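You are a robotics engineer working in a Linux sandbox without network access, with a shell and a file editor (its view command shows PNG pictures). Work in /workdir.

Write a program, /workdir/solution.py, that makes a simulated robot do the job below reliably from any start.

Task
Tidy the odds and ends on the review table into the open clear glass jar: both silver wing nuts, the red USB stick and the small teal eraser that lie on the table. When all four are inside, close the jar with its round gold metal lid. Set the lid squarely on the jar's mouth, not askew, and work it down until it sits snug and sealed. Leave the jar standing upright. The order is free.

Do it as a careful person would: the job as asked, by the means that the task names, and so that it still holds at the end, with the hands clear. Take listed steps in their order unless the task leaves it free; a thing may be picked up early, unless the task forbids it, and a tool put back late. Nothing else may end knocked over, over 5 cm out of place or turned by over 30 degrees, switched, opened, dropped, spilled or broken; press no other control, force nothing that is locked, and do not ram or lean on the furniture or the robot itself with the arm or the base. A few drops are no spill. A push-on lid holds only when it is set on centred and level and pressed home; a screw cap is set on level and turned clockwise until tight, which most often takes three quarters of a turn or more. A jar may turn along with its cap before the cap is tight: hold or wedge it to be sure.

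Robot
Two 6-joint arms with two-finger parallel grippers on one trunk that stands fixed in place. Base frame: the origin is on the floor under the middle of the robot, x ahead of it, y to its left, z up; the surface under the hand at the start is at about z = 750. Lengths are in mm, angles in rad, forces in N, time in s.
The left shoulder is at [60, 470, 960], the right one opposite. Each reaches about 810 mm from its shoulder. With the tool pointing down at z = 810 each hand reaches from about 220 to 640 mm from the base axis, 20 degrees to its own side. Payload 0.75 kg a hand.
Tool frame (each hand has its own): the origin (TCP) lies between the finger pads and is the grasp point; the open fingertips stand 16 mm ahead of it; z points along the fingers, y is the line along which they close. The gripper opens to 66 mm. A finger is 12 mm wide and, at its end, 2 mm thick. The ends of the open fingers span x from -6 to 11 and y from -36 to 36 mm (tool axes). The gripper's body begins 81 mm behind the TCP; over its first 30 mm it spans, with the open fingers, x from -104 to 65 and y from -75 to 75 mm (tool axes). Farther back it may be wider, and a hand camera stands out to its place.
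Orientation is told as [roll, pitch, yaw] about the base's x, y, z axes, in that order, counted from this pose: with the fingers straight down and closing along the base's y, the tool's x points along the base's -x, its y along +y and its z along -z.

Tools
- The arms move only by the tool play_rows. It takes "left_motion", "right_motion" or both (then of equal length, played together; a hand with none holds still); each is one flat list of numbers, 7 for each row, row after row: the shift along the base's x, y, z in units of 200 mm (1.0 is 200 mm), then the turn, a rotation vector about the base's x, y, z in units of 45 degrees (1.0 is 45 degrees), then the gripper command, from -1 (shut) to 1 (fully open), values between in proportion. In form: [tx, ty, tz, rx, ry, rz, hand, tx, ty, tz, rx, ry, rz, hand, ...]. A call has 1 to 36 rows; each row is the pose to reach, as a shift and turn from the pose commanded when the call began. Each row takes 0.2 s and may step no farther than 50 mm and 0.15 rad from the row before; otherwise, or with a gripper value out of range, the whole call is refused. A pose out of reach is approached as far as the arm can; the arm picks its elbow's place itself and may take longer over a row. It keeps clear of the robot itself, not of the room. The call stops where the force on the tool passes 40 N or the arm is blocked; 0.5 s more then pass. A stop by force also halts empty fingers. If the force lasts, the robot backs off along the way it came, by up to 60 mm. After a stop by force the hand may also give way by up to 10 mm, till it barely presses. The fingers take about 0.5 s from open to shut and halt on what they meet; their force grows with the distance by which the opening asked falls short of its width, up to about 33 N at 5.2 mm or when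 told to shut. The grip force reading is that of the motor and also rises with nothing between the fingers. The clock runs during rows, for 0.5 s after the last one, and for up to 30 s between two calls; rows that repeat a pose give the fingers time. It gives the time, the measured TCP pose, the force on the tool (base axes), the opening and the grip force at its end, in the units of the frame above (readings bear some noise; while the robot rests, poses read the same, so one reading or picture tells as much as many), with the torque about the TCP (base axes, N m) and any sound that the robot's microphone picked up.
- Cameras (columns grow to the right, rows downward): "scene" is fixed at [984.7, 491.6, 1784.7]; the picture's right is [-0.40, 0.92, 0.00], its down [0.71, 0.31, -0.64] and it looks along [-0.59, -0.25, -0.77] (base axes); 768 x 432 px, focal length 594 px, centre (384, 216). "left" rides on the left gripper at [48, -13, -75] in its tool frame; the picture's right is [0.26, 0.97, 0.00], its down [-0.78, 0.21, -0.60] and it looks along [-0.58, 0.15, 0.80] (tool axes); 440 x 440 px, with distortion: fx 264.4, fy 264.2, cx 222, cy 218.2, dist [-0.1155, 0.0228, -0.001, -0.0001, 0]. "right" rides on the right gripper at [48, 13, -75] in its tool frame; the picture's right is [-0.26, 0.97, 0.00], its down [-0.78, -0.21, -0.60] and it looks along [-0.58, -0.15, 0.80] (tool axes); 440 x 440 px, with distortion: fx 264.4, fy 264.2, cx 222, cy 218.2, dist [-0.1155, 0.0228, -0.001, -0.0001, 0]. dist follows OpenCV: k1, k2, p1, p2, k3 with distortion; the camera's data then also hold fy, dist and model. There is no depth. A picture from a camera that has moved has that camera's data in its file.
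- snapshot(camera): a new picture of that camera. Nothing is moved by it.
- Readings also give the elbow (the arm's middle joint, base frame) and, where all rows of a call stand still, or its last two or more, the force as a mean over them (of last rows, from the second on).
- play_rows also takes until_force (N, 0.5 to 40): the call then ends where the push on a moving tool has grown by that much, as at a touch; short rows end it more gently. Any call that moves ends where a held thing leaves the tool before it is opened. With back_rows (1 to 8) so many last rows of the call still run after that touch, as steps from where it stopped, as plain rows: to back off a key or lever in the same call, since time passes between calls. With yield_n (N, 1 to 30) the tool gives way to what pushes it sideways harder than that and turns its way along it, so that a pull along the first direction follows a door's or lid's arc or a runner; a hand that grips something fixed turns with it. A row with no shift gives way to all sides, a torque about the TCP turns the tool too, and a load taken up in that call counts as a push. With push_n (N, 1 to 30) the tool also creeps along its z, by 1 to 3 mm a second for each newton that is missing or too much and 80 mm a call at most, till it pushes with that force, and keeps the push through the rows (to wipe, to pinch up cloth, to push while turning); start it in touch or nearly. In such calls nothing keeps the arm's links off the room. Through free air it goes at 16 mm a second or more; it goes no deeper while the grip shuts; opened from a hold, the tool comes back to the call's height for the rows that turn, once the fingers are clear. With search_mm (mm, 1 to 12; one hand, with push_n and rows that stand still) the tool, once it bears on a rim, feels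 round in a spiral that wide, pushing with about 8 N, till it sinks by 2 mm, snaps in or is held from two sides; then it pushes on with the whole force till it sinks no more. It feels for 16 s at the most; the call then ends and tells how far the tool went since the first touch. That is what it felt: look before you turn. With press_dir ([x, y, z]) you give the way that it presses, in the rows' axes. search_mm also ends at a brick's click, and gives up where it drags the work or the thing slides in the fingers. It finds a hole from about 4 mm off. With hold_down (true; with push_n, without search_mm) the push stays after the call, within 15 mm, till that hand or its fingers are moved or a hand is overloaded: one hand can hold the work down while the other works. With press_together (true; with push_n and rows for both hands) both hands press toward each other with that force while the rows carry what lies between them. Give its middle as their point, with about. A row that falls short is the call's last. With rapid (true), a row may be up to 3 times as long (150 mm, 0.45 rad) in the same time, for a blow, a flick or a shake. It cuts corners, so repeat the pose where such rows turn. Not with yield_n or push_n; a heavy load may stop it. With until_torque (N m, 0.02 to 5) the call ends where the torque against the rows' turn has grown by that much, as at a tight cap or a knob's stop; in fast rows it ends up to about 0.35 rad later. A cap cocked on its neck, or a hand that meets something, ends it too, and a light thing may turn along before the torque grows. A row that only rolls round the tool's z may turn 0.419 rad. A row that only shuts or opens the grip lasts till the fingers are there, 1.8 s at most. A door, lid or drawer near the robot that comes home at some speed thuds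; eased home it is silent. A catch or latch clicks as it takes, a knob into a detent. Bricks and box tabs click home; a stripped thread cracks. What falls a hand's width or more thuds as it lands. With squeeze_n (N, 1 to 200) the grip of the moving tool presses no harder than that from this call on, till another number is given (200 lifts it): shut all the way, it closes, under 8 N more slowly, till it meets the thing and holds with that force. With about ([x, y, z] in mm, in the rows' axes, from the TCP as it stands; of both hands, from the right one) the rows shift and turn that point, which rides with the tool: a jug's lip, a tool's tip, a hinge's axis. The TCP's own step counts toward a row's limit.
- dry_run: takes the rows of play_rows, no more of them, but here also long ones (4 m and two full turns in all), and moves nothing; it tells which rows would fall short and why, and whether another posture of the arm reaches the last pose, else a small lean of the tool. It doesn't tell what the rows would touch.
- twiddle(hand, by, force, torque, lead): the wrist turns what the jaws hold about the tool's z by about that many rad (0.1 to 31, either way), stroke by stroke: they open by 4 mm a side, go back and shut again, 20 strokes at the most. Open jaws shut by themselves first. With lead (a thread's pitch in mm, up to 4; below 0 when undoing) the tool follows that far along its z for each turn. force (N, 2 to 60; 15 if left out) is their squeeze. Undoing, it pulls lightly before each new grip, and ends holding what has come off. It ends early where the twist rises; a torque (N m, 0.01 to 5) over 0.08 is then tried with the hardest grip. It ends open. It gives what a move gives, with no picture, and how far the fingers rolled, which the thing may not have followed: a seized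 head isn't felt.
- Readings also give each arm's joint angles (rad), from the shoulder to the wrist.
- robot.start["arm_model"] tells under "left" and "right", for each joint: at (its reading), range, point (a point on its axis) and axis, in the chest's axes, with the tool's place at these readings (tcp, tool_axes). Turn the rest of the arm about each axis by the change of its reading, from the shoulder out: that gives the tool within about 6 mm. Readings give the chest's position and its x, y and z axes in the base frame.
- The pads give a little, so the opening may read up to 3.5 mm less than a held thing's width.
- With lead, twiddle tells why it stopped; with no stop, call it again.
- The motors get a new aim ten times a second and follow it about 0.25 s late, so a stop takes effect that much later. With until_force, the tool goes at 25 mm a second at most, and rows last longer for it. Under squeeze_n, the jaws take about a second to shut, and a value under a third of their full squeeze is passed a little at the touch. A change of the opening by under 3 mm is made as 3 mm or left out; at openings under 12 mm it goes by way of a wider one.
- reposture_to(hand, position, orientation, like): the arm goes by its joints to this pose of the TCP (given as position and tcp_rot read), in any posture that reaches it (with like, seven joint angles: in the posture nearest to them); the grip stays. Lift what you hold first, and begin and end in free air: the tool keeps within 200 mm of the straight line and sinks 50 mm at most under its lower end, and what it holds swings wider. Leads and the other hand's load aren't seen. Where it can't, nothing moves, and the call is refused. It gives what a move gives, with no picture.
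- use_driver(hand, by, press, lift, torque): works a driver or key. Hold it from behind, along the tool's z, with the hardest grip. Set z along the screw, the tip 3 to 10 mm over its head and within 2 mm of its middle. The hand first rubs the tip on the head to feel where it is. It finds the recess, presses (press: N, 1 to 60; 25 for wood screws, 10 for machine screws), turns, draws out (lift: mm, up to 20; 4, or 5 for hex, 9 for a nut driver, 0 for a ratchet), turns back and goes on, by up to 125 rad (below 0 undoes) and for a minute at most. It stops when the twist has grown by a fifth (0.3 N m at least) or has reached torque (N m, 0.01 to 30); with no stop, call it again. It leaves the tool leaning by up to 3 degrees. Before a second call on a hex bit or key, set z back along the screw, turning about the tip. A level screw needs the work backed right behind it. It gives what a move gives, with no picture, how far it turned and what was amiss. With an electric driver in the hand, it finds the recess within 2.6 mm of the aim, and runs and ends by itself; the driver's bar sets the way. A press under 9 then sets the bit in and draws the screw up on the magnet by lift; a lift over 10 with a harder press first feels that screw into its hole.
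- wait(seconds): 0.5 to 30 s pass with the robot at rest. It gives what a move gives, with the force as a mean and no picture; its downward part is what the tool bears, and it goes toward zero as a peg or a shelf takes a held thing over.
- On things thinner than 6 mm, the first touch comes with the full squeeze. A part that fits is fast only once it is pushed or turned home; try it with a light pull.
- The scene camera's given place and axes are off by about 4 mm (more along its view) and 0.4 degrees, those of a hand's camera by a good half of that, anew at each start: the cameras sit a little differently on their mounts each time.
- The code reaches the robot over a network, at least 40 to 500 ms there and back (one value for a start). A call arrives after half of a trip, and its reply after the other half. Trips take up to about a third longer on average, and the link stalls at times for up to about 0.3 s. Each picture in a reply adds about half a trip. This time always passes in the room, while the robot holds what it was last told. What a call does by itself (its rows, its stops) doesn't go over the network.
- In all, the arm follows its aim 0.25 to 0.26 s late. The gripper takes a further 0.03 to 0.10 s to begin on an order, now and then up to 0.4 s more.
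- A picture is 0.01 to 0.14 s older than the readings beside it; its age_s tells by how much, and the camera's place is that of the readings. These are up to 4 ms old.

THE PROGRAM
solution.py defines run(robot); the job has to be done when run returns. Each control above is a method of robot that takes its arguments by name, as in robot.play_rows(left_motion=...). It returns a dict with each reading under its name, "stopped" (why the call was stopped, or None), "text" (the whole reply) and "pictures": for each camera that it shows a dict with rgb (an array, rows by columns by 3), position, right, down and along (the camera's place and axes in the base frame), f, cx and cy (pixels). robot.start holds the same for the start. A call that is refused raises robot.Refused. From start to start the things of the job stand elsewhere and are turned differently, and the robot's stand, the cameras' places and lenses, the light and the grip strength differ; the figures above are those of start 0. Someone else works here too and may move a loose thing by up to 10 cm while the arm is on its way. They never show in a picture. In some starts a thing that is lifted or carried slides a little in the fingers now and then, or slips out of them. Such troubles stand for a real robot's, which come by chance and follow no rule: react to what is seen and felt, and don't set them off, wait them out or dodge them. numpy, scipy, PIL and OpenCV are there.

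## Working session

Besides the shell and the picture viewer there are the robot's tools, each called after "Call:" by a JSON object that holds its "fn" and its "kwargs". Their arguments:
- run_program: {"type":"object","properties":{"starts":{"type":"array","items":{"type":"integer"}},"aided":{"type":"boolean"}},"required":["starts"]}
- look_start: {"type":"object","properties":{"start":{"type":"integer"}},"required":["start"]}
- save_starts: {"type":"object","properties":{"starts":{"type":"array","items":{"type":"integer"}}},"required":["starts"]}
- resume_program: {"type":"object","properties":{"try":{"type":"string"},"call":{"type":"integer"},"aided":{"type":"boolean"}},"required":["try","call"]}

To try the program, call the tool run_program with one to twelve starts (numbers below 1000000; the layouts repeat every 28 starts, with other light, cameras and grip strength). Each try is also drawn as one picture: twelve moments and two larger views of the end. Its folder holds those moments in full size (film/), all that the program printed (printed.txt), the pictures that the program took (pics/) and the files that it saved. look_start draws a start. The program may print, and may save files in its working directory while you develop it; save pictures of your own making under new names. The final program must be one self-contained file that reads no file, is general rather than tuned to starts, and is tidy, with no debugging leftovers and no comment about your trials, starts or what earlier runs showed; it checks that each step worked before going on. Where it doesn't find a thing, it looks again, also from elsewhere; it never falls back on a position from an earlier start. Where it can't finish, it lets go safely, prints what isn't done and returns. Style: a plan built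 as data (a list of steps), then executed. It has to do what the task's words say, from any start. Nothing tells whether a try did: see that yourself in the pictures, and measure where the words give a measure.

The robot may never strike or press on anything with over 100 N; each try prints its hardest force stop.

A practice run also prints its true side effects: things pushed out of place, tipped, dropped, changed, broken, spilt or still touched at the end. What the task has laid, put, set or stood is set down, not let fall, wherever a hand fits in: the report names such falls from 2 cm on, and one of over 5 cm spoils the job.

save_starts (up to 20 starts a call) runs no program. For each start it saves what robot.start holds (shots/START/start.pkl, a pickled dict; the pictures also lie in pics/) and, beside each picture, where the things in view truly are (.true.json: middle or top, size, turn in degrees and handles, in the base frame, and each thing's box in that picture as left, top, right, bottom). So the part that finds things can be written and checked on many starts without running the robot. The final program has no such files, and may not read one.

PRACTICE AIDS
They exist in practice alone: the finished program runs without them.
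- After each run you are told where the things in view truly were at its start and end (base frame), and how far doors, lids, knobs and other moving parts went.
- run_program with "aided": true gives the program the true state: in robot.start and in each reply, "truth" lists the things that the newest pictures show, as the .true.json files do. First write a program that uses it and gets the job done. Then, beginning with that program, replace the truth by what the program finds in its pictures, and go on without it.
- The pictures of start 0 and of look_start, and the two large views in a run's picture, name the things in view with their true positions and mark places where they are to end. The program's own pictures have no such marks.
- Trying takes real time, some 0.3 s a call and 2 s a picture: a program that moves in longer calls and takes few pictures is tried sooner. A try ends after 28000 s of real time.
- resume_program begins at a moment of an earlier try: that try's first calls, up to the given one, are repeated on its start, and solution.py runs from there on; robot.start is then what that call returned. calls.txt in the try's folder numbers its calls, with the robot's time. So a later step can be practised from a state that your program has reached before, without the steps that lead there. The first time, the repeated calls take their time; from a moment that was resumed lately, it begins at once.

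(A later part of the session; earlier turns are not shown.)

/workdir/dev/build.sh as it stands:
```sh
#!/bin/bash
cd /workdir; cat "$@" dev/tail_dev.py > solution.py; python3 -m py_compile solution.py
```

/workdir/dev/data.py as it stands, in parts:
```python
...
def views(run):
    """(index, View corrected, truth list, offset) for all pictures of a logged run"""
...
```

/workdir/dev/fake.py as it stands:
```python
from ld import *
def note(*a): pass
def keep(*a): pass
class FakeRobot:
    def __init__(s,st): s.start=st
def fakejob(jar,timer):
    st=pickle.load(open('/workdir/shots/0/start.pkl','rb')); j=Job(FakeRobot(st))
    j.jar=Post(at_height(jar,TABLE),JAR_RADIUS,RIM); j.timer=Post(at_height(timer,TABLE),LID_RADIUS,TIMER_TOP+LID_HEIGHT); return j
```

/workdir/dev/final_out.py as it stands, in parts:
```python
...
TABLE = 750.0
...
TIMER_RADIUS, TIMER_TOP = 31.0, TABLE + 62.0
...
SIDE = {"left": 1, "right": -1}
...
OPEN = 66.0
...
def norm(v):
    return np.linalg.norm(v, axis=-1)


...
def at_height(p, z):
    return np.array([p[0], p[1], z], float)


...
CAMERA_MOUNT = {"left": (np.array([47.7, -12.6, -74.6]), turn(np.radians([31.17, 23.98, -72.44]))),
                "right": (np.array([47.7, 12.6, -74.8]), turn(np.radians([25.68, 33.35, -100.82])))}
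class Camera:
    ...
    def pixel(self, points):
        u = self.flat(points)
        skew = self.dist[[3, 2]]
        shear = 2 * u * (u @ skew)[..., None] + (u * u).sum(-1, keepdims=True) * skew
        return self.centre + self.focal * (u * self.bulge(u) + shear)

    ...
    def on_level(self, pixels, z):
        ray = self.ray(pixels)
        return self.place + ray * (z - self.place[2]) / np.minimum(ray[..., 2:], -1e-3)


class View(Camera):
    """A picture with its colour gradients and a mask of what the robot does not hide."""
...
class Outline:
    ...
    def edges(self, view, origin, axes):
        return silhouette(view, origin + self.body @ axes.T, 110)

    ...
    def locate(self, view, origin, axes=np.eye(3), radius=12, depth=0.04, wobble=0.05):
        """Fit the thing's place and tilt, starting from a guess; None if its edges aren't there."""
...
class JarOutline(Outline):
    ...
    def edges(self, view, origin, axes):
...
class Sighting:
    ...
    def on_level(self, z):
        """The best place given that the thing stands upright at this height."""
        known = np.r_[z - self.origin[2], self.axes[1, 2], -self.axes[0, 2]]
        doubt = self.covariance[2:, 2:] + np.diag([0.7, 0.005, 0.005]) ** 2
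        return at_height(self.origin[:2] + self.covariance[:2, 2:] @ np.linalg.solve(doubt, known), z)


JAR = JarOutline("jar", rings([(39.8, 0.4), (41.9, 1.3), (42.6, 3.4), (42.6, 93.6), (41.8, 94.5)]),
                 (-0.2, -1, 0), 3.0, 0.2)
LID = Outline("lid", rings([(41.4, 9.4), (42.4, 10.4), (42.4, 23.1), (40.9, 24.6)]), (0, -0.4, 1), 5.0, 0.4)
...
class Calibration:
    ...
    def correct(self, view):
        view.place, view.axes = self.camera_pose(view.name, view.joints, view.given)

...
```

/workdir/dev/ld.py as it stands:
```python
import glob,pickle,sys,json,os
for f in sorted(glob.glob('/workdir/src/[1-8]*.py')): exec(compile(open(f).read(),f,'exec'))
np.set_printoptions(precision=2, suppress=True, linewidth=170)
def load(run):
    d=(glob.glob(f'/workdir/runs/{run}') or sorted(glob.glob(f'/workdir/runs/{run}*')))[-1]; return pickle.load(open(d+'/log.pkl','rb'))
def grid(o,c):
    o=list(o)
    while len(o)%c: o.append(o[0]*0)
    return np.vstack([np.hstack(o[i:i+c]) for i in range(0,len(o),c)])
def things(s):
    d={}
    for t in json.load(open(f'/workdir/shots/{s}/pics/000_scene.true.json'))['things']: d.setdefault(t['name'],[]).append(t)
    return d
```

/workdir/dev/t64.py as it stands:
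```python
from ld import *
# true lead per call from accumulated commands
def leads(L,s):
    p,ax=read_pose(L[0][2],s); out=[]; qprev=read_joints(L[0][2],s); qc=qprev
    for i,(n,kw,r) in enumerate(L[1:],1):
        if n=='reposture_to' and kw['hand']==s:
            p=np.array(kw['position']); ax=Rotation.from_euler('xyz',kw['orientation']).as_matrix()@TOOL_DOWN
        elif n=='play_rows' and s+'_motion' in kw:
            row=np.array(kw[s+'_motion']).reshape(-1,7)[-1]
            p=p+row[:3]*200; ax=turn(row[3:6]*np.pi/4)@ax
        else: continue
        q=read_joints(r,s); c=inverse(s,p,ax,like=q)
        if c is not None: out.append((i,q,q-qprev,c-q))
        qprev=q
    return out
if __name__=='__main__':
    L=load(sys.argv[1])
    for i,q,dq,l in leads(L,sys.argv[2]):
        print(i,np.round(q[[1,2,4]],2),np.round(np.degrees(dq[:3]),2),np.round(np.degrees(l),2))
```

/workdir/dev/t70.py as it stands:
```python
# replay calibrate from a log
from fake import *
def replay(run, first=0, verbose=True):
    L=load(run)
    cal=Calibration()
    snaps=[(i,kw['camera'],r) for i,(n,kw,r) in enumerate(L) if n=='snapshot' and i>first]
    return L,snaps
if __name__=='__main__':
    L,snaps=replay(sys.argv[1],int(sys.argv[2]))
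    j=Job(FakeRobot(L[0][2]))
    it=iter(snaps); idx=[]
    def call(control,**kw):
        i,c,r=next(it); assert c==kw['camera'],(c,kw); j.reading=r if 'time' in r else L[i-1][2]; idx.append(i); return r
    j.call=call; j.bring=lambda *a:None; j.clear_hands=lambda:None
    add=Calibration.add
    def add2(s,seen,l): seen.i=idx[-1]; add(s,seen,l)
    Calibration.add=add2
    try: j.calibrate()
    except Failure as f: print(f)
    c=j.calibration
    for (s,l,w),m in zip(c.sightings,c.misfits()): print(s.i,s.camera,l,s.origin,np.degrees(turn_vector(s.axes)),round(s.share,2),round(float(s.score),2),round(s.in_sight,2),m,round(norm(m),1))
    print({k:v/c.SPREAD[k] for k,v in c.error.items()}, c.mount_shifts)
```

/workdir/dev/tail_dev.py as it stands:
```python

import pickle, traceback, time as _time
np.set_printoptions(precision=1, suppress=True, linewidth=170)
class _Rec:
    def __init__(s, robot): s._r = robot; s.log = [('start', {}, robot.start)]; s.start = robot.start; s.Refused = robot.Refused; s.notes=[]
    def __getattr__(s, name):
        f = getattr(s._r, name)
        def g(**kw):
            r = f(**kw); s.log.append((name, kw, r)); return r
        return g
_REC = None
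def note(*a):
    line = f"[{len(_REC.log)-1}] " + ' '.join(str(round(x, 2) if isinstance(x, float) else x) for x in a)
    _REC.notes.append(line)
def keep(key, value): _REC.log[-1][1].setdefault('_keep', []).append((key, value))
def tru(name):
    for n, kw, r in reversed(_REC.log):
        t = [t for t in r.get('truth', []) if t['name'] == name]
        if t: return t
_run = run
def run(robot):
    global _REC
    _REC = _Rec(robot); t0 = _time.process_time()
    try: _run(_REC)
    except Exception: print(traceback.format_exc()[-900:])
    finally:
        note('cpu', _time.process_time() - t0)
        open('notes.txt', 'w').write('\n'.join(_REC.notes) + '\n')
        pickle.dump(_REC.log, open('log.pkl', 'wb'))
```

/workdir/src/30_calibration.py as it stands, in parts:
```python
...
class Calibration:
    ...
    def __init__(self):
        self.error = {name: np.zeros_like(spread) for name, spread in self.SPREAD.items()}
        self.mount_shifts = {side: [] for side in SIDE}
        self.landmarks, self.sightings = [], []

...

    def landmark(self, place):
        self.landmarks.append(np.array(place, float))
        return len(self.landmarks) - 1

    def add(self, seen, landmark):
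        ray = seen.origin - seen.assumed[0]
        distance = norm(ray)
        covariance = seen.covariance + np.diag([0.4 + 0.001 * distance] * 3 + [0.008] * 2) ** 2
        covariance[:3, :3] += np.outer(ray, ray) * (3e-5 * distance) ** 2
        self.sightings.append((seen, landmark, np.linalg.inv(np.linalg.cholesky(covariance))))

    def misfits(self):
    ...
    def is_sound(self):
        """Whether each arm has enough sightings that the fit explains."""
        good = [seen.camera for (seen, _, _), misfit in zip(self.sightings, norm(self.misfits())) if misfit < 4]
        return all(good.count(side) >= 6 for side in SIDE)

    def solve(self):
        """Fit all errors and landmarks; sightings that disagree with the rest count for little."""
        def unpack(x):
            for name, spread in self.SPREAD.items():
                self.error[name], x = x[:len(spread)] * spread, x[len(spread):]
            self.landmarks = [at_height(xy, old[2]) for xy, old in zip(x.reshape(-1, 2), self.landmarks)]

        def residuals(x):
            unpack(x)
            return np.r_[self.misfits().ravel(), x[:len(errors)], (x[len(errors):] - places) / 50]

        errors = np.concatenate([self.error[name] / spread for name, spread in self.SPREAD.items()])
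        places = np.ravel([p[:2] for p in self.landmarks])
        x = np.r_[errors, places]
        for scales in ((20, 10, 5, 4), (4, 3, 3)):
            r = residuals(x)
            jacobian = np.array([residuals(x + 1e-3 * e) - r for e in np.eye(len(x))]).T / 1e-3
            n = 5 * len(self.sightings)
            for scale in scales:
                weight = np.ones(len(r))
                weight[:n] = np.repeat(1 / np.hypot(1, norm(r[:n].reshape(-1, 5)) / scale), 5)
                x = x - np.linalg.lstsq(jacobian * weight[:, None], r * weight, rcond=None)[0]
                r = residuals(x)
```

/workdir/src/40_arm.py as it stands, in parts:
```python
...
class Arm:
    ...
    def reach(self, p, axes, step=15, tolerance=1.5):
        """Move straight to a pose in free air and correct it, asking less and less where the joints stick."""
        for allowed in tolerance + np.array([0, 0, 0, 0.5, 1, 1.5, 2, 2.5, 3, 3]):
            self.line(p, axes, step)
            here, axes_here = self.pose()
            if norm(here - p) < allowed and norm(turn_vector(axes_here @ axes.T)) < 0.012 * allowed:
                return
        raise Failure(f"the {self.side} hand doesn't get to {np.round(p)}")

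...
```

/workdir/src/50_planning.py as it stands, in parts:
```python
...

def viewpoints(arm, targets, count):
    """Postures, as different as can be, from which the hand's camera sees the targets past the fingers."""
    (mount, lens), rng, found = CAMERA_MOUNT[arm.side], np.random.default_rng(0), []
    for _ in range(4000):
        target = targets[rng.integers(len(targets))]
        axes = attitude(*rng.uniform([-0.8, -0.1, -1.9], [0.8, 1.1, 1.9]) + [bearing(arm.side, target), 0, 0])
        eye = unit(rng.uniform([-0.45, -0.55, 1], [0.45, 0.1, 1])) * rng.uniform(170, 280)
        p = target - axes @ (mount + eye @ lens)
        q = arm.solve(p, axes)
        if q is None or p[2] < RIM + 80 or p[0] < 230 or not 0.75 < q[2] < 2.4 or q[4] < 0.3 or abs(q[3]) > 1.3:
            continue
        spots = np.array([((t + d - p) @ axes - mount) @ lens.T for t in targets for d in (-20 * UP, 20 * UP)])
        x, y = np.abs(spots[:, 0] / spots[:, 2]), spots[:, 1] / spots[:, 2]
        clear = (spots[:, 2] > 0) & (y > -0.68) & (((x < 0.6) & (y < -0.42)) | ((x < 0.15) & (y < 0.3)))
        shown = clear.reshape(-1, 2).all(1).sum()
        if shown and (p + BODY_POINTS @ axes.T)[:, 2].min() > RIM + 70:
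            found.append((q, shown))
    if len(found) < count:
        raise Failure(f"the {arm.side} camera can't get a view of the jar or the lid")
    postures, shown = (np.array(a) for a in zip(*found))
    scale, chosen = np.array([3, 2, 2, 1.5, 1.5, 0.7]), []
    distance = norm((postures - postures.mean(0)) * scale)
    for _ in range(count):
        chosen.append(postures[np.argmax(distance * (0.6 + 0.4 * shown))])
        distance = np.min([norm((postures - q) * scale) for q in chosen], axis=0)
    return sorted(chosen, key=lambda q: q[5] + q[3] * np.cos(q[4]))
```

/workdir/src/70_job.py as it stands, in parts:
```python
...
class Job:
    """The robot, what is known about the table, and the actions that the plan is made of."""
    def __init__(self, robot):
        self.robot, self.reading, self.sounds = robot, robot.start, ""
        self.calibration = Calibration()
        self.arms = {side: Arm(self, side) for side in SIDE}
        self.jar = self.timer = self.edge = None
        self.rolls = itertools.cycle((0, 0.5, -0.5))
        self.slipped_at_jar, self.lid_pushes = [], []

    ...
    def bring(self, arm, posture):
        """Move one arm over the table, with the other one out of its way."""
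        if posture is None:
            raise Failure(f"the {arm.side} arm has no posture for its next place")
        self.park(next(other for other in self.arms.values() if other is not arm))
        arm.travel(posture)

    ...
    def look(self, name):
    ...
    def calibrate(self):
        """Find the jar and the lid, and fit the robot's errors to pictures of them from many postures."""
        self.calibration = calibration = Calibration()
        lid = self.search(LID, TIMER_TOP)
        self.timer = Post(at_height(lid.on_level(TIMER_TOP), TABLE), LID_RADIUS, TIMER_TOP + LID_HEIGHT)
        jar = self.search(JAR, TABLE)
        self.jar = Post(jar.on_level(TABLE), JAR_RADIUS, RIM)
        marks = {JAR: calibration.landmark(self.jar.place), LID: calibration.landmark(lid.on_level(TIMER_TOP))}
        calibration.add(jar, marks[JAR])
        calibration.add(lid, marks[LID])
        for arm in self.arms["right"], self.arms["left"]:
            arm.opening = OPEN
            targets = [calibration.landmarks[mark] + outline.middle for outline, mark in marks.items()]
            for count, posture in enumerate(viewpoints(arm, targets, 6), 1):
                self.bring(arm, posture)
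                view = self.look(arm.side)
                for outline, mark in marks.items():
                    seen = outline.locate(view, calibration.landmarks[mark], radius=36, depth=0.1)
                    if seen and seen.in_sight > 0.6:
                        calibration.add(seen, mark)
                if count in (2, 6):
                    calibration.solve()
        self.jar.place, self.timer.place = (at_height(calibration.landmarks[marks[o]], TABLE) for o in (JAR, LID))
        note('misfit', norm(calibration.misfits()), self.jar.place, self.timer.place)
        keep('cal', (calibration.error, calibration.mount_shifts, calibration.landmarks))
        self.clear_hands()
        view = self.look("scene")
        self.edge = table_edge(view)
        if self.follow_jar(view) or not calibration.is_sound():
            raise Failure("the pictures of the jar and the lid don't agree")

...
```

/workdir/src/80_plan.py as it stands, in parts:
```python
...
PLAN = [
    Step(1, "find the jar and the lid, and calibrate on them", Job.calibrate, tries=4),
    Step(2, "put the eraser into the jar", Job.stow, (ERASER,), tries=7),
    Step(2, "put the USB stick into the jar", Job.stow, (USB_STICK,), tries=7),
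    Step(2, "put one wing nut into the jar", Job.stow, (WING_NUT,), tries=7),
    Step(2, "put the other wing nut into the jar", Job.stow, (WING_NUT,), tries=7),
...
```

View /workdir/pics/a.png

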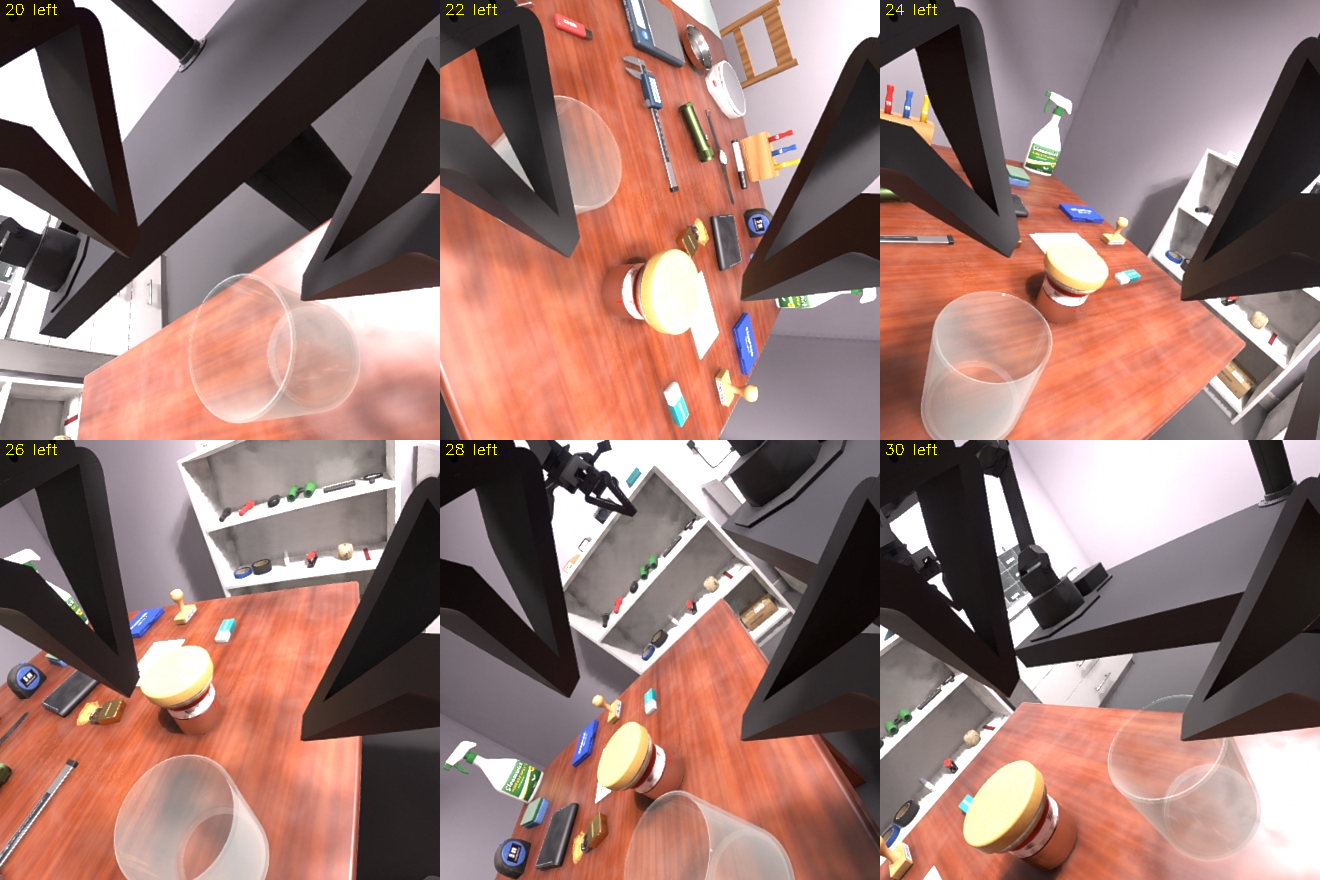

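```bash
cd /workdir/dev; cat >> ld.py <<'E'
def note(*a): pass
def keep(*a): pass
E
cat >> t70.py <<'E'
    o=[]
    for s,l,w in c.sightings:
        if s.camera=='scene' or (len(sys.argv)>3 and s.camera!=sys.argv[3]): continue
        pic=L[s.i][2]['pictures'][s.camera]; v=View(pic,s.camera,s.joints); v.place,v.axes=s.assumed
        O=(JAR,LID)[l]; px=v.pixel(O.edges(v,s.origin,s.axes)[0]); c.correct(v); px2=v.pixel(O.edges(v,c.landmarks[l],np.eye(3))[0])
        m=px.mean(0); h=90 if l==0 else 60; k=320/(2*h)
        im=cv2.warpAffine(v.rgb[...,::-1],np.array([[k,0,160-k*m[0]],[0,k,160-k*m[1]]]),(320,320),flags=cv2.INTER_CUBIC)
        for P,col in ((px,(255,0,0)),(px2,(0,160,0))):
            for x,y in (P-m)*k+160: cv2.circle(im,(int(round(x)),int(round(y))),1,col,-1)
        cv2.putText(im,f'{s.i}',(4,14),0,.5,(0,255,255)); o.append(im)
    cv2.imwrite('/workdir/pics/a.png',grid(o,4))
E
python3 t70.py 034_start202 0 left
```

```text
the pictures of the jar and the lid don't agree
4 scene 0 [383.08 -38.44 737.55] [ 1.6  -1.18  0.  ] 0.93 0.65 1.0 [ 0.51  0.11  0.04 -2.8   1.98] 3.5
4 scene 1 [ 469.5  -177.3   805.26] [-4.18  0.12  0.  ] 0.92 0.71 1.0 [ 0.33  0.05 -0.19  3.95 -0.33] 4.0
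7 right 0 [383.24 -30.28 748.24] [1.   0.64 0.  ] 1.0 0.76 1.0 [0.07 0.54 0.46 0.25 0.46] 0.9
7 right 1 [ 465.65 -173.2   806.19] [1.7  1.74 0.  ] 0.87 0.65 1.0 [ 0.09 -0.01  0.67 -0.75 -1.36] 1.7
9 right 0 [389.87 -25.49 756.22] [0.99 0.17 0.  ] 0.96 0.65 1.0 [-0.35 -0.17 -0.03  0.29  0.51] 0.7
9 right 1 [ 470.88 -168.43  813.22] [2.28 0.31 0.  ] 0.94 0.72 1.0 [-0.01 -0.53  0.54 -1.61  0.15] 1.8
11 right 0 [385.74 -32.09 749.74] [-0.39 -0.47  0.  ] 0.96 0.63 1.0 [-0.16  0.05  0.35  0.5   0.82] 1.0
11 right 1 [ 469.93 -173.21  811.69] [-1.95 -0.86  0.  ] 1.0 0.72 1.0 [-0.33  1.14  0.64  1.55  0.64] 2.2
13 right 0 [385.16 -31.2  749.99] [-0.22 -0.12  0.  ] 1.0 0.77 1.0 [-0.08 -0.47 -0.3   0.24  0.31] 0.7
13 right 1 [ 469.75 -171.38  812.18] [ 1.34 -0.1   0.  ] 0.9 0.7 1.0 [-0.14 -1.16 -0.07 -2.09  0.15] 2.4
15 right 0 [383.71 -32.02 749.83] [-0.41  1.32  0.  ] 0.98 0.59 0.92 [ 1.07  0.5   0.4   0.06 -0.74] 1.4
15 right 1 [ 470.69 -172.88  811.73] [-1.53 -0.99  0.  ] 0.88 0.72 1.0 [-0.91 -0.18 -0.63  2.1   1.01] 2.6
17 right 0 [384.44 -29.78 750.64] [0.26 0.02 0.  ] 0.85 0.48 0.87 [ 0.23 -0.3  -1.23 -0.25  0.16] 1.3
17 right 1 [ 468.87 -171.96  812.4 ] [ 0.46 -0.25  0.  ] 0.9 0.62 0.89 [ 0.5   0.15 -0.15 -0.8   0.49] 1.1
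24 left 0 [364.25 -16.45 743.07] [-1.3   7.99  0.  ] 1.0 0.39 0.85 [ 0.16 -0.    0.22 -0.04 -0.21] 0.3
24 left 1 [ 452.19 -123.26  817.84] [5.2 2.4 0. ] 0.62 0.59 1.0 [ 5.78 -9.08 -4.54 -6.84  9.66] 16.6
26 left 0 [364.73  -5.88 738.42] [-0.33  7.07  0.  ] 1.0 0.29 0.67 [-0.12 -0.03 -0.42  0.39 -0.1 ] 0.6
26 left 1 [ 466.44 -138.08  788.25] [-0.35  9.99  0.  ] 0.92 0.49 0.93 [ 0.67  0.54  0.72  0.37 -4.74] 4.9
30 left 0 [370.18 -37.31 765.24] [1.13 1.72 0.  ] 0.62 0.36 0.82 [ 1.86  3.62 -0.72 -8.02 10.29] 13.7
{'left': array([-2.29,  0.28, -0.56,  2.06, -1.63,  0.79, -1.15, -0.68, -0.52,  0.06, -0.05, -0.43,  0.17, -0.23,  0.15]), 'right': array([ 0.18,  0.1 ,  0.04, -0.3 ,  0.07, -0.45,  0.61,  0.48,  0.17, -0.34,  0.39,  0.03, -0.35, -0.3 ,  0.06]), 'scene': array([ 0.35,  0.12, -0.14,  0.01,  0.01,  0.23])} {'left': [array([-0.57, -0.47,  0.94]), array([-0.53, -0.46,  0.82]), array([-0.52, -0.46,  0.82]), array([-0.55, -0.48,  0.91])], 'right': [array([ 0.04, -0.58,  1.82]), array([ 0.05, -0.56,  1.87]), array([ 0.02, -0.57,  1.94]), array([ 0.05, -0.57,  1.8 ])]}
```

View /workdir/pics/a.png

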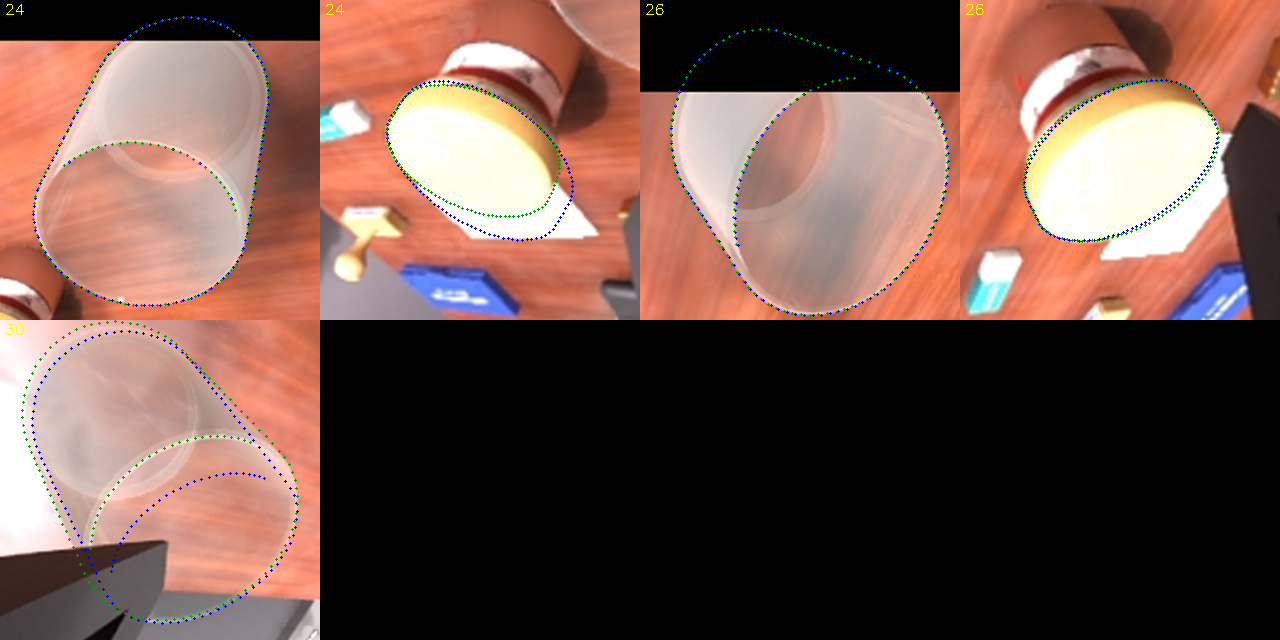

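```bash
cd /workdir; cp -r src dev/src_033; python3 - <<'E'
import re
p='/workdir/src/30_calibration.py'; s=open(p).read()
old=s[s.index("    def landmark(self, place):"):s.index("    def add(self, seen, landmark):")]
s=s.replace(old,'''    def sight(self, views, **doubt):
        """Sight the landmarks anew in one hand's pictures, where the errors known so far put them, and fit."""
        self.sightings = [sighting for sighting in self.sightings if sighting[0].camera != views[0].name]
        for view in views:
            self.correct(view)
            for outline, place in self.landmarks.items():
                seen = outline.locate(view, place, **doubt)
                if seen and seen.in_sight > 0.6:
                    self.add(seen, outline)
        self.solve()

''')
s=s.replace("self.landmarks, self.sightings = [], []","self.landmarks, self.sightings = {}, []")
s=s.replace("""            self.landmarks = [at_height(xy, old[2]) for xy, old in zip(x.reshape(-1, 2), self.landmarks)]
""","""            for place, xy in zip(self.landmarks.values(), x.reshape(-1, 2)):
                place[:2] = xy
""")
s=s.replace("places = np.ravel([p[:2] for p in self.landmarks])","places = np.ravel([place[:2] for place in self.landmarks.values()])")
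open(p,'w').write(s)
p='/workdir/src/70_job.py'; s=open(p).read()
old=s[s.index("        marks = {JAR: calibration.landmark("):s.index("        note('misfit'")]
s=s.replace(old,'''        for outline, seen, z in (JAR, jar, TABLE), (LID, lid, TIMER_TOP):
            calibration.landmarks[outline] = seen.on_level(z)
            calibration.add(seen, outline)
        for arm in self.arms["right"], self.arms["left"]:
            arm.opening, views = OPEN, []
            targets = [place + outline.middle for outline, place in calibration.landmarks.items()]
            for posture in viewpoints(arm, targets, 6, self.rng):
                self.bring(arm, posture)
                views.append(self.look(arm.side))
                if len(views) == 2:
                    calibration.sight(views, radius=64, depth=0.1, wobble=0.1)
            calibration.sight(views, radius=50, depth=0.1, wobble=0.08)
            calibration.sight(views, radius=16, depth=0.04)
        self.jar.place, self.timer.place = (at_height(calibration.landmarks[o], TABLE) for o in (JAR, LID))
''')
s=s.replace("        self.rolls = itertools.cycle((0, 0.5, -0.5))\n","        self.rolls, self.rng = itertools.cycle((0, 0.5, -0.5)), np.random.default_rng(0)\n")
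open(p,'w').write(s)
p='/workdir/src/50_planning.py'; s=open(p).read()
s=s.replace("def viewpoints(arm, targets, count):","def viewpoints(arm, targets, count, rng):").replace("(mount, lens), rng, found = CAMERA_MOUNT[arm.side], np.random.default_rng(0), []","(mount, lens), found = CAMERA_MOUNT[arm.side], []")
open(p,'w').write(s)
E
cd dev; cat > t71.py <<'E'
# replay the first calibration of logged runs; SRC env picks the source dir
import glob,pickle,sys,os,time
SRC=os.environ.get('SRC','/workdir/src')
for f in sorted(glob.glob(SRC+'/[1-8]*.py')): exec(compile(open(f).read(),f,'exec'))
np.set_printoptions(precision=1, suppress=True, linewidth=170)
def note(*a): pass
def keep(*a): pass
def viewpoints(arm,t,n,*a): return [None]*n
class FR:
    def __init__(s,st): s.start=st
def one(a):
    d,first=a
    L=pickle.load(open(d+'/log.pkl','rb'))
    snaps=[(i,kw['camera'],r) for i,(n,kw,r) in enumerate(L) if n=='snapshot' and i>first]
    if [c for _,c,_ in snaps[:15]]!=['scene']*2+['right']*6+['left']*6+['scene']: return None
    j=Job(FR(L[0][2])); it=iter(snaps)
    def call(control,**kw):
        i,c,r=next(it); j.reading=r if 'time' in r else L[i-1][2]; return r
    j.call=call; j.bring=lambda *a:None; j.clear_hands=lambda:None
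    t=time.process_time(); ok=True
    try: j.calibrate()
    except Failure as f: ok=False
    c=j.calibration; m=norm(c.misfits()); cams=np.array([s[0].camera for s in c.sightings])
    return os.path.basename(d)+f'@{first}',ok,{k:(int(((cams==k)&(m<4)).sum()),int((cams==k).sum()),round(float(np.median(m[cams==k])),1)) for k in SIDE},c.error,c.mount_shifts,j.jar.place,round(time.process_time()-t,1)
if __name__=='__main__':
    from multiprocessing import Pool
    jobs=[(d,0) for p in sys.argv[2:] for d in sorted(glob.glob(f'/workdir/runs/{p}*')) if os.path.exists(d+'/log.pkl')]+[('/workdir/runs/034_start202',k) for k in (32,62,92)]
    R=[r for r in Pool(os.cpu_count()).map(one,jobs,1) if r]
    pickle.dump(R,open(sys.argv[1],'wb'))
E
nproc; export OMP_NUM_THREADS=1; python3 t71.py /tmp/new.pkl 034; python3 -c "
import pickle
for r in pickle.load(open('/tmp/new.pkl','rb')): print(r[:3],r[5],r[6])"
```

```text
2
('034_start202@0', True, {'left': (6, 9, 1.4), 'right': (12, 12, 1.4)}) [389.92339153 -28.72872646 750.        ] 15.3
('034_start207@0', True, {'left': (9, 9, 0.9), 'right': (9, 10, 1.3)}) [292.14682363 -26.8649346  750.        ] 14.9
('034_start202@32', True, {'left': (7, 9, 1.4), 'right': (10, 11, 1.0)}) [389.64327429 -29.37444729 750.        ] 15.1
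('034_start202@62', True, {'left': (6, 9, 1.4), 'right': (11, 12, 1.1)}) [389.57014466 -28.55186552 750.        ] 15.4
('034_start202@92', True, {'left': (7, 9, 1.1), 'right': (10, 12, 1.5)}) [389.02967923 -28.59544485 750.        ] 15.3
```

```bash
cd /workdir/dev; python3 - <<'E'
s=open('t70.py').read()
s=s.replace("def add2(s,seen,l): seen.i=idx[-1]; add(s,seen,l)","def add2(s,seen,l): seen.i=next(i for i in idx if np.allclose(list(L[i][2]['pictures'].values())[0]['position'],seen.given[0])); add(s,seen,l)")
s=s.replace("O=(JAR,LID)[l]","O=l").replace("h=90 if l==0","h=90 if l is JAR").replace("s.camera,l,s.origin","s.camera,l.name,s.origin")
open('t70.py','w').write(s)
E
python3 t70.py 034_start202 0 left | grep -v right
```

```text
3 scene jar [383.08 -38.44 737.55] [ 1.6  -1.18  0.  ] 0.93 0.65 1.0 [ 0.52  0.04 -0.01 -2.78  2.02] 3.5
3 scene lid [ 469.5  -177.3   805.26] [-4.18  0.12  0.  ] 0.92 0.71 1.0 [ 0.31  0.07 -0.12  3.97 -0.31] 4.0
20 left jar [390.02 -28.86 750.03] [-0.14 -0.15  0.  ] 0.9 0.55 0.93 [-0.15  0.19 -0.06  0.27  0.32] 0.5
22 left lid [ 474.13 -168.79  813.76] [1.44 0.21 0.  ] 0.79 0.63 1.0 [ 0.02 -0.99 -1.64 -1.61 -1.12] 2.7
24 left jar [389.85 -27.71 750.35] [-0.06 -0.13  0.  ] 1.0 0.65 0.86 [ 0.05 -1.25  0.42  0.15  0.28] 1.4
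24 left lid [ 472.66 -167.8   812.35] [0.26 2.59 0.  ] 0.9 0.61 1.0 [ 0.56 -0.37  1.16 -0.19 -3.94] 4.2
26 left jar [389.46 -28.61 750.73] [-0.25 -0.05  0.  ] 1.0 0.58 0.68 [ 0.41 -0.02 -0.05  0.51  0.12] 0.7
26 left lid [ 472.08 -168.8   812.74] [0.02 2.75 0.  ] 0.91 0.59 0.93 [ 0.97  0.8   0.7  -0.02 -4.36] 4.6
28 left lid [ 473.86 -170.44  812.02] [ 0.01 -0.01  0.  ] 0.95 0.75 1.0 [ 0.1   1.04 -0.23 -0.09  0.03] 1.1
30 left jar [388.16 -32.95 746.81] [-1.42  0.21  0.  ] 0.82 0.46 0.85 [ 1.78  3.41 -1.73  2.76 -0.36] 5.1
30 left lid [ 474.12 -169.84  811.31] [-0.33  0.1   0.  ] 0.95 0.71 1.0 [-0.11  0.09  0.71  0.63 -0.2 ] 1.0
```

View /workdir/pics/a.png

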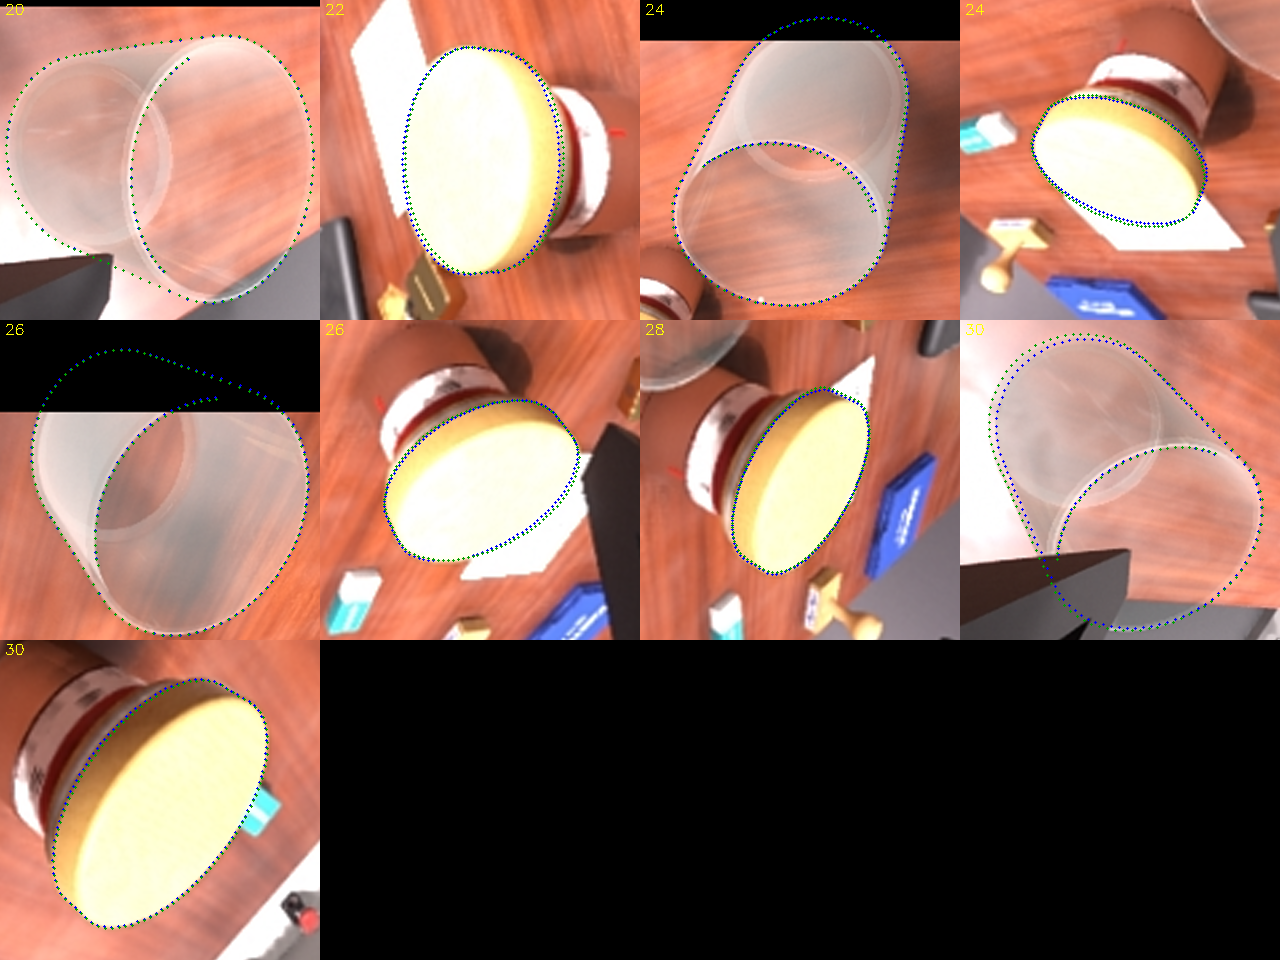

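```bash
cd /workdir; sed -i 's/if misfit < 4\]/if misfit < 6]/' src/30_calibration.py; cd dev; export OMP_NUM_THREADS=1; (nohup sh -c 'python3 t71.py /tmp/new.pkl 023 024 025 028 034; SRC=/workdir/dev/src_033 python3 t71.py /tmp/old.pkl 023 024 025 028 034' > /tmp/t71.out 2>&1 &); ls -d ../runs/02[2-8]* | wc -l; cd ../runs/033_start207; wc -l calls.txt; sed -n '135,185p' calls.txt | cut -c1-200
```

```text
31
274 calls.txt
135 335.2 s snapshot
136 336.9 s play_rows
137 338.5 s play_rows
138 339.7 s play_rows
139 340.9 s play_rows
140 342.7 s play_rows
141 344.5 s play_rows
142 346.7 s play_rows
143 351.5 s play_rows
144 351.8 s snapshot
145 354.0 s play_rows
146 355.2 s play_rows
147 356.5 s play_rows
148 357.7 s play_rows
149 359.0 s play_rows
150 361.2 s play_rows
151 363.3 s play_rows
152 365.5 s play_rows
153 371.4 s play_rows
154 375.2 s play_rows
155 375.5 s snapshot
156 380.3 s play_rows
157 380.6 s snapshot
158 383.8 s play_rows
159 384.1 s snapshot
160 386.7 s play_rows
161 387.0 s snapshot
162 388.7 s play_rows
163 392.0 s reposture_to
164 394.4 s play_rows
165 394.7 s snapshot
166 396.5 s play_rows
167 397.7 s play_rows
168 399.7 s play_rows
169 401.9 s play_rows
170 404.5 s play_rows
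171 404.9 s snapshot
172 408.6 s play_rows
173 410.0 s play_rows
174 410.2 s snapshot
175 411.9 s play_rows
176 413.0 s play_rows
177 414.0 s play_rows
178 415.1 s play_rows
179 416.1 s play_rows
180 417.1 s play_rows
181 418.2 s play_rows
182 419.2 s play_rows
183 420.2 s play_rows
184 421.2 s play_rows
185 421.6 s snapshot
```

```bash
cd /workdir; cat > dev/x11.py <<'E'

PLAN[:] = PLAN[:1] + PLAN[6:]
E
dev/build.sh src/[1-8]*.py dev/x11.py; cat dev/t62.py dev/t67.py
```

```text
from ld import *
import sys
L=load(sys.argv[1])
for i in range(int(sys.argv[2]),int(sys.argv[3])):
    n,kw,r=L[i]
    s=sys.argv[4]
    if s+'_position' in r:
        print(i,n,len(kw.get(s+'_motion',[]))//7,r['time'],np.round(r[s+'_position'],1),np.round(r[s+'_force'],1),r[s+'_width'],np.round(r[s+'_joint angles'],3),r['stopped'])
from t64 import *
L=load(sys.argv[1]); s=sys.argv[2]
for i,q,dq,l in leads(L,s):
    if int(sys.argv[3])<=i<=int(sys.argv[4]): print(i,np.round(q[[1,2,4]],2),'dq',np.round(np.degrees(dq),1),'lead',np.round(np.degrees(l),1),L[i][2][s+'_position'])
```

Call:
{"fn": "resume_program", "kwargs": {"try": "033_start207", "call": 161}}

```text
start 207: the program crashed; ended at 601 s after 127 calls; force stops 0; side effects: none; picture: runs/035_start207/film.png
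truly, at the start (base frame, mm): wing nut middle [277.0, 185.0, 760.0], turned -130.0 degrees; glass storage jar middle [293.0, -24.0, 797.0], turned -157.0 degrees; wing nut middle [383.0, 133.0, 760.0], turned -169.0 degrees; usb stick middle [443.0, 304.0, 754.0], turned 120.0 degrees; eraser middle [297.0, -268.0, 756.0], turned -7.0 degrees; lid middle [420.0, -170.0, 825.0], turned -90.0 degrees; dial middle [420.0, -170.0, 798.0], turned to 0.0 degrees (shut 0.0, open 355.0); kitchen timer middle [420.0, -170.0, 767.0], turned -90.0 degrees; tare button middle [594.0, 204.0, 768.0], slid to -0.0 (shut 0.0, open 2.0); scale power button middle [594.0, 296.0, 768.0], slid to -0.0 (shut 0.0, open 2.0); padlock middle [590.0, -150.0, 757.0], turned -70.0 degrees; calliper slider middle [583.0, 106.0, 757.0], slid to 12.0 (shut 0.0, open 145.0); digital calliper middle [574.0, 49.0, 754.0], turned -90.0 degrees; digital scale middle [650.0, 250.0, 760.0], turned -90.0 degrees; index card middle [575.0, -280.0, 751.0], turned -87.0 degrees
truly, at the end (base frame, mm): wing nut middle [275.0, -112.0, 764.0], turned -111.0 degrees; glass storage jar middle [295.0, -114.0, 797.0], turned -156.0 degrees; wing nut middle [297.0, -123.0, 785.0], turned 112.0 degrees; usb stick middle [299.0, -118.0, 771.0], turned 116.0 degrees; eraser middle [299.0, -117.0, 761.0], turned 32.0 degrees; lid middle [422.0, -169.0, 825.0], turned -90.0 degrees; rubber stamp middle [580.0, -430.0, 785.0], turned -90.0 degrees; dial middle [420.0, -170.0, 798.0], turned to 0.0 degrees (shut 0.0, open 355.0); kitchen timer middle [420.0, -170.0, 767.0], turned -90.0 degrees; index card middle [575.0, -280.0, 751.0], turned -87.0 degrees
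truly, parts that move: dial turns from 0 (shut) to 355 (open) degrees: 0 at the start, 0 to 0 on the way, 0 at the end; tare button slides from 0 (shut) to 2 (open) mm: -0 at the start, -0 to -0 on the way, -0 at the end; scale power button slides from 0 (shut) to 2 (open) mm: -0 at the start, -0 to -0 on the way, -0 at the end; calliper slider slides from 0 (shut) to 145 (open) mm: 12 at the start, 12 to 12 on the way, 12 at the end; small carton lid turns from 0 (shut) to 150 (open) degrees: -0 at the start, -0 to -0 on the way, -0 at the end; torch button slides from 0 (shut) to 2 (open) mm: -0 at the start, -0 to -0 on the way, -0 at the end; ink pad lid turns from 0 (shut) to 150 (open) degrees: -0 at the start, -0 to -0 on the way, -0 at the end
Trying to set the lid on the jar: the right hand doesn't get to [ 265. -148.  880.].
Trying to set the lid on the jar: the right hand doesn't get to [ 265. -148.  881.].
Trying to set the lid on the jar: the right hand doesn't get to [ 265. -148.  880.].
Trying to set the lid on the jar: the right hand doesn't get to [ 265. -148.  881.].
Trying to set the lid on the jar: the right hand doesn't get to [ 265. -148.  881.].
Not done: set the lid on the jar; square the lid in the jar's mouth; press the lid home.
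Traceback (most recent call last):
  File "solution.py", line 1708, in run
    pickle.dump(_REC.log, open('log.pkl', 'wb'))
    ~~~~~~~~~~~^^^^^^^^^^^^^^^^^^^^^^^^^^^^^^^^^
_pickle.PicklingError: Can't pickle <class '<run_path>.JarOutline'>: import of module '<run_path>' failed
```

```bash
cd /workdir; sed -i "s/calibration.mount_shifts, calibration.landmarks))/calibration.mount_shifts, list(calibration.landmarks.values())))/" src/70_job.py; sed -i "s/            here, axes_here = self.pose()$/&\n            note('reach', here - p, np.degrees(turn_vector(axes_here @ axes.T)), np.degrees(self.joints - self.solve(p, axes, self.joints)) * 10, np.degrees(self.lead) * 10, self.friction * 100)/" src/40_arm.py; grep -n "note('reach'" src/40_arm.py | cut -c1-80; rm runs/035_start207/log.pkl; dev/build.sh src/[1-8]*.py dev/x11.py
```

```text
131:            note('reach', here - p, np.degrees(turn_vector(axes_here @ axes.
```

Call:
{"fn": "resume_program", "kwargs": {"try": "033_start207", "call": 161}}

```text
start 207: the program ran to its end; ended at 584 s after 94 calls; force stops 0; side effects: none; picture: runs/036_start207/film.png
truly, at the start (base frame, mm): wing nut middle [277.0, 185.0, 760.0], turned -130.0 degrees; glass storage jar middle [293.0, -24.0, 797.0], turned -157.0 degrees; wing nut middle [383.0, 133.0, 760.0], turned -169.0 degrees; usb stick middle [443.0, 304.0, 754.0], turned 120.0 degrees; eraser middle [297.0, -268.0, 756.0], turned -7.0 degrees; lid middle [420.0, -170.0, 825.0], turned -90.0 degrees; dial middle [420.0, -170.0, 798.0], turned to 0.0 degrees (shut 0.0, open 355.0); kitchen timer middle [420.0, -170.0, 767.0], turned -90.0 degrees; tare button middle [594.0, 204.0, 768.0], slid to -0.0 (shut 0.0, open 2.0); scale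 power button middle [594.0, 296.0, 768.0], slid to -0.0 (shut 0.0, open 2.0); padlock middle [590.0, -150.0, 757.0], turned -70.0 degrees; calliper slider middle [583.0, 106.0, 757.0], slid to 12.0 (shut 0.0, open 145.0); digital calliper middle [574.0, 49.0, 754.0], turned -90.0 degrees; digital scale middle [650.0, 250.0, 760.0], turned -90.0 degrees; index card middle [575.0, -280.0, 751.0], turned -87.0 degrees
truly, at the end (base frame, mm): wing nut middle [275.0, -112.0, 764.0], turned -111.0 degrees; glass storage jar middle [295.0, -114.0, 797.0], turned -156.0 degrees; wing nut middle [297.0, -123.0, 785.0], turned 112.0 degrees; usb stick middle [299.0, -118.0, 771.0], turned 116.0 degrees; eraser middle [299.0, -117.0, 761.0], turned 32.0 degrees; lid middle [289.0, -118.0, 856.0], turned -79.0 degrees; rubber stamp middle [580.0, -430.0, 785.0], turned -90.0 degrees; dial middle [420.0, -170.0, 798.0], turned to 0.0 degrees (shut 0.0, open 355.0); kitchen timer middle [420.0, -170.0, 767.0], turned -90.0 degrees; index card middle [575.0, -280.0, 751.0], turned -87.0 degrees
truly, parts that move: dial turns from 0 (shut) to 355 (open) degrees: 0 at the start, 0 to 0 on the way, 0 at the end; tare button slides from 0 (shut) to 2 (open) mm: -0 at the start, -0 to -0 on the way, -0 at the end; scale power button slides from 0 (shut) to 2 (open) mm: -0 at the start, -0 to -0 on the way, -0 at the end; calliper slider slides from 0 (shut) to 145 (open) mm: 12 at the start, 12 to 12 on the way, 12 at the end; small carton lid turns from 0 (shut) to 150 (open) degrees: -0 at the start, -0 to -0 on the way, -0 at the end; ink pad lid turns from 0 (shut) to 150 (open) degrees: -0 at the start, -0 to -0 on the way, -0 at the end; torch button slides from 0 (shut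) to 2 (open) mm: -0 at the start, -0 to -0 on the way, -0 at the end
Trying to square the lid in the jar's mouth: the lid isn't on the jar.
Trying to square the lid in the jar's mouth: the lid isn't on the jar.
Trying to square the lid in the jar's mouth: the lid isn't on the jar.
Trying to square the lid in the jar's mouth: the lid isn't on the jar.
Trying to square the lid in the jar's mouth: the lid isn't on the jar.
Not done: square the lid in the jar's mouth; press the lid home.
```

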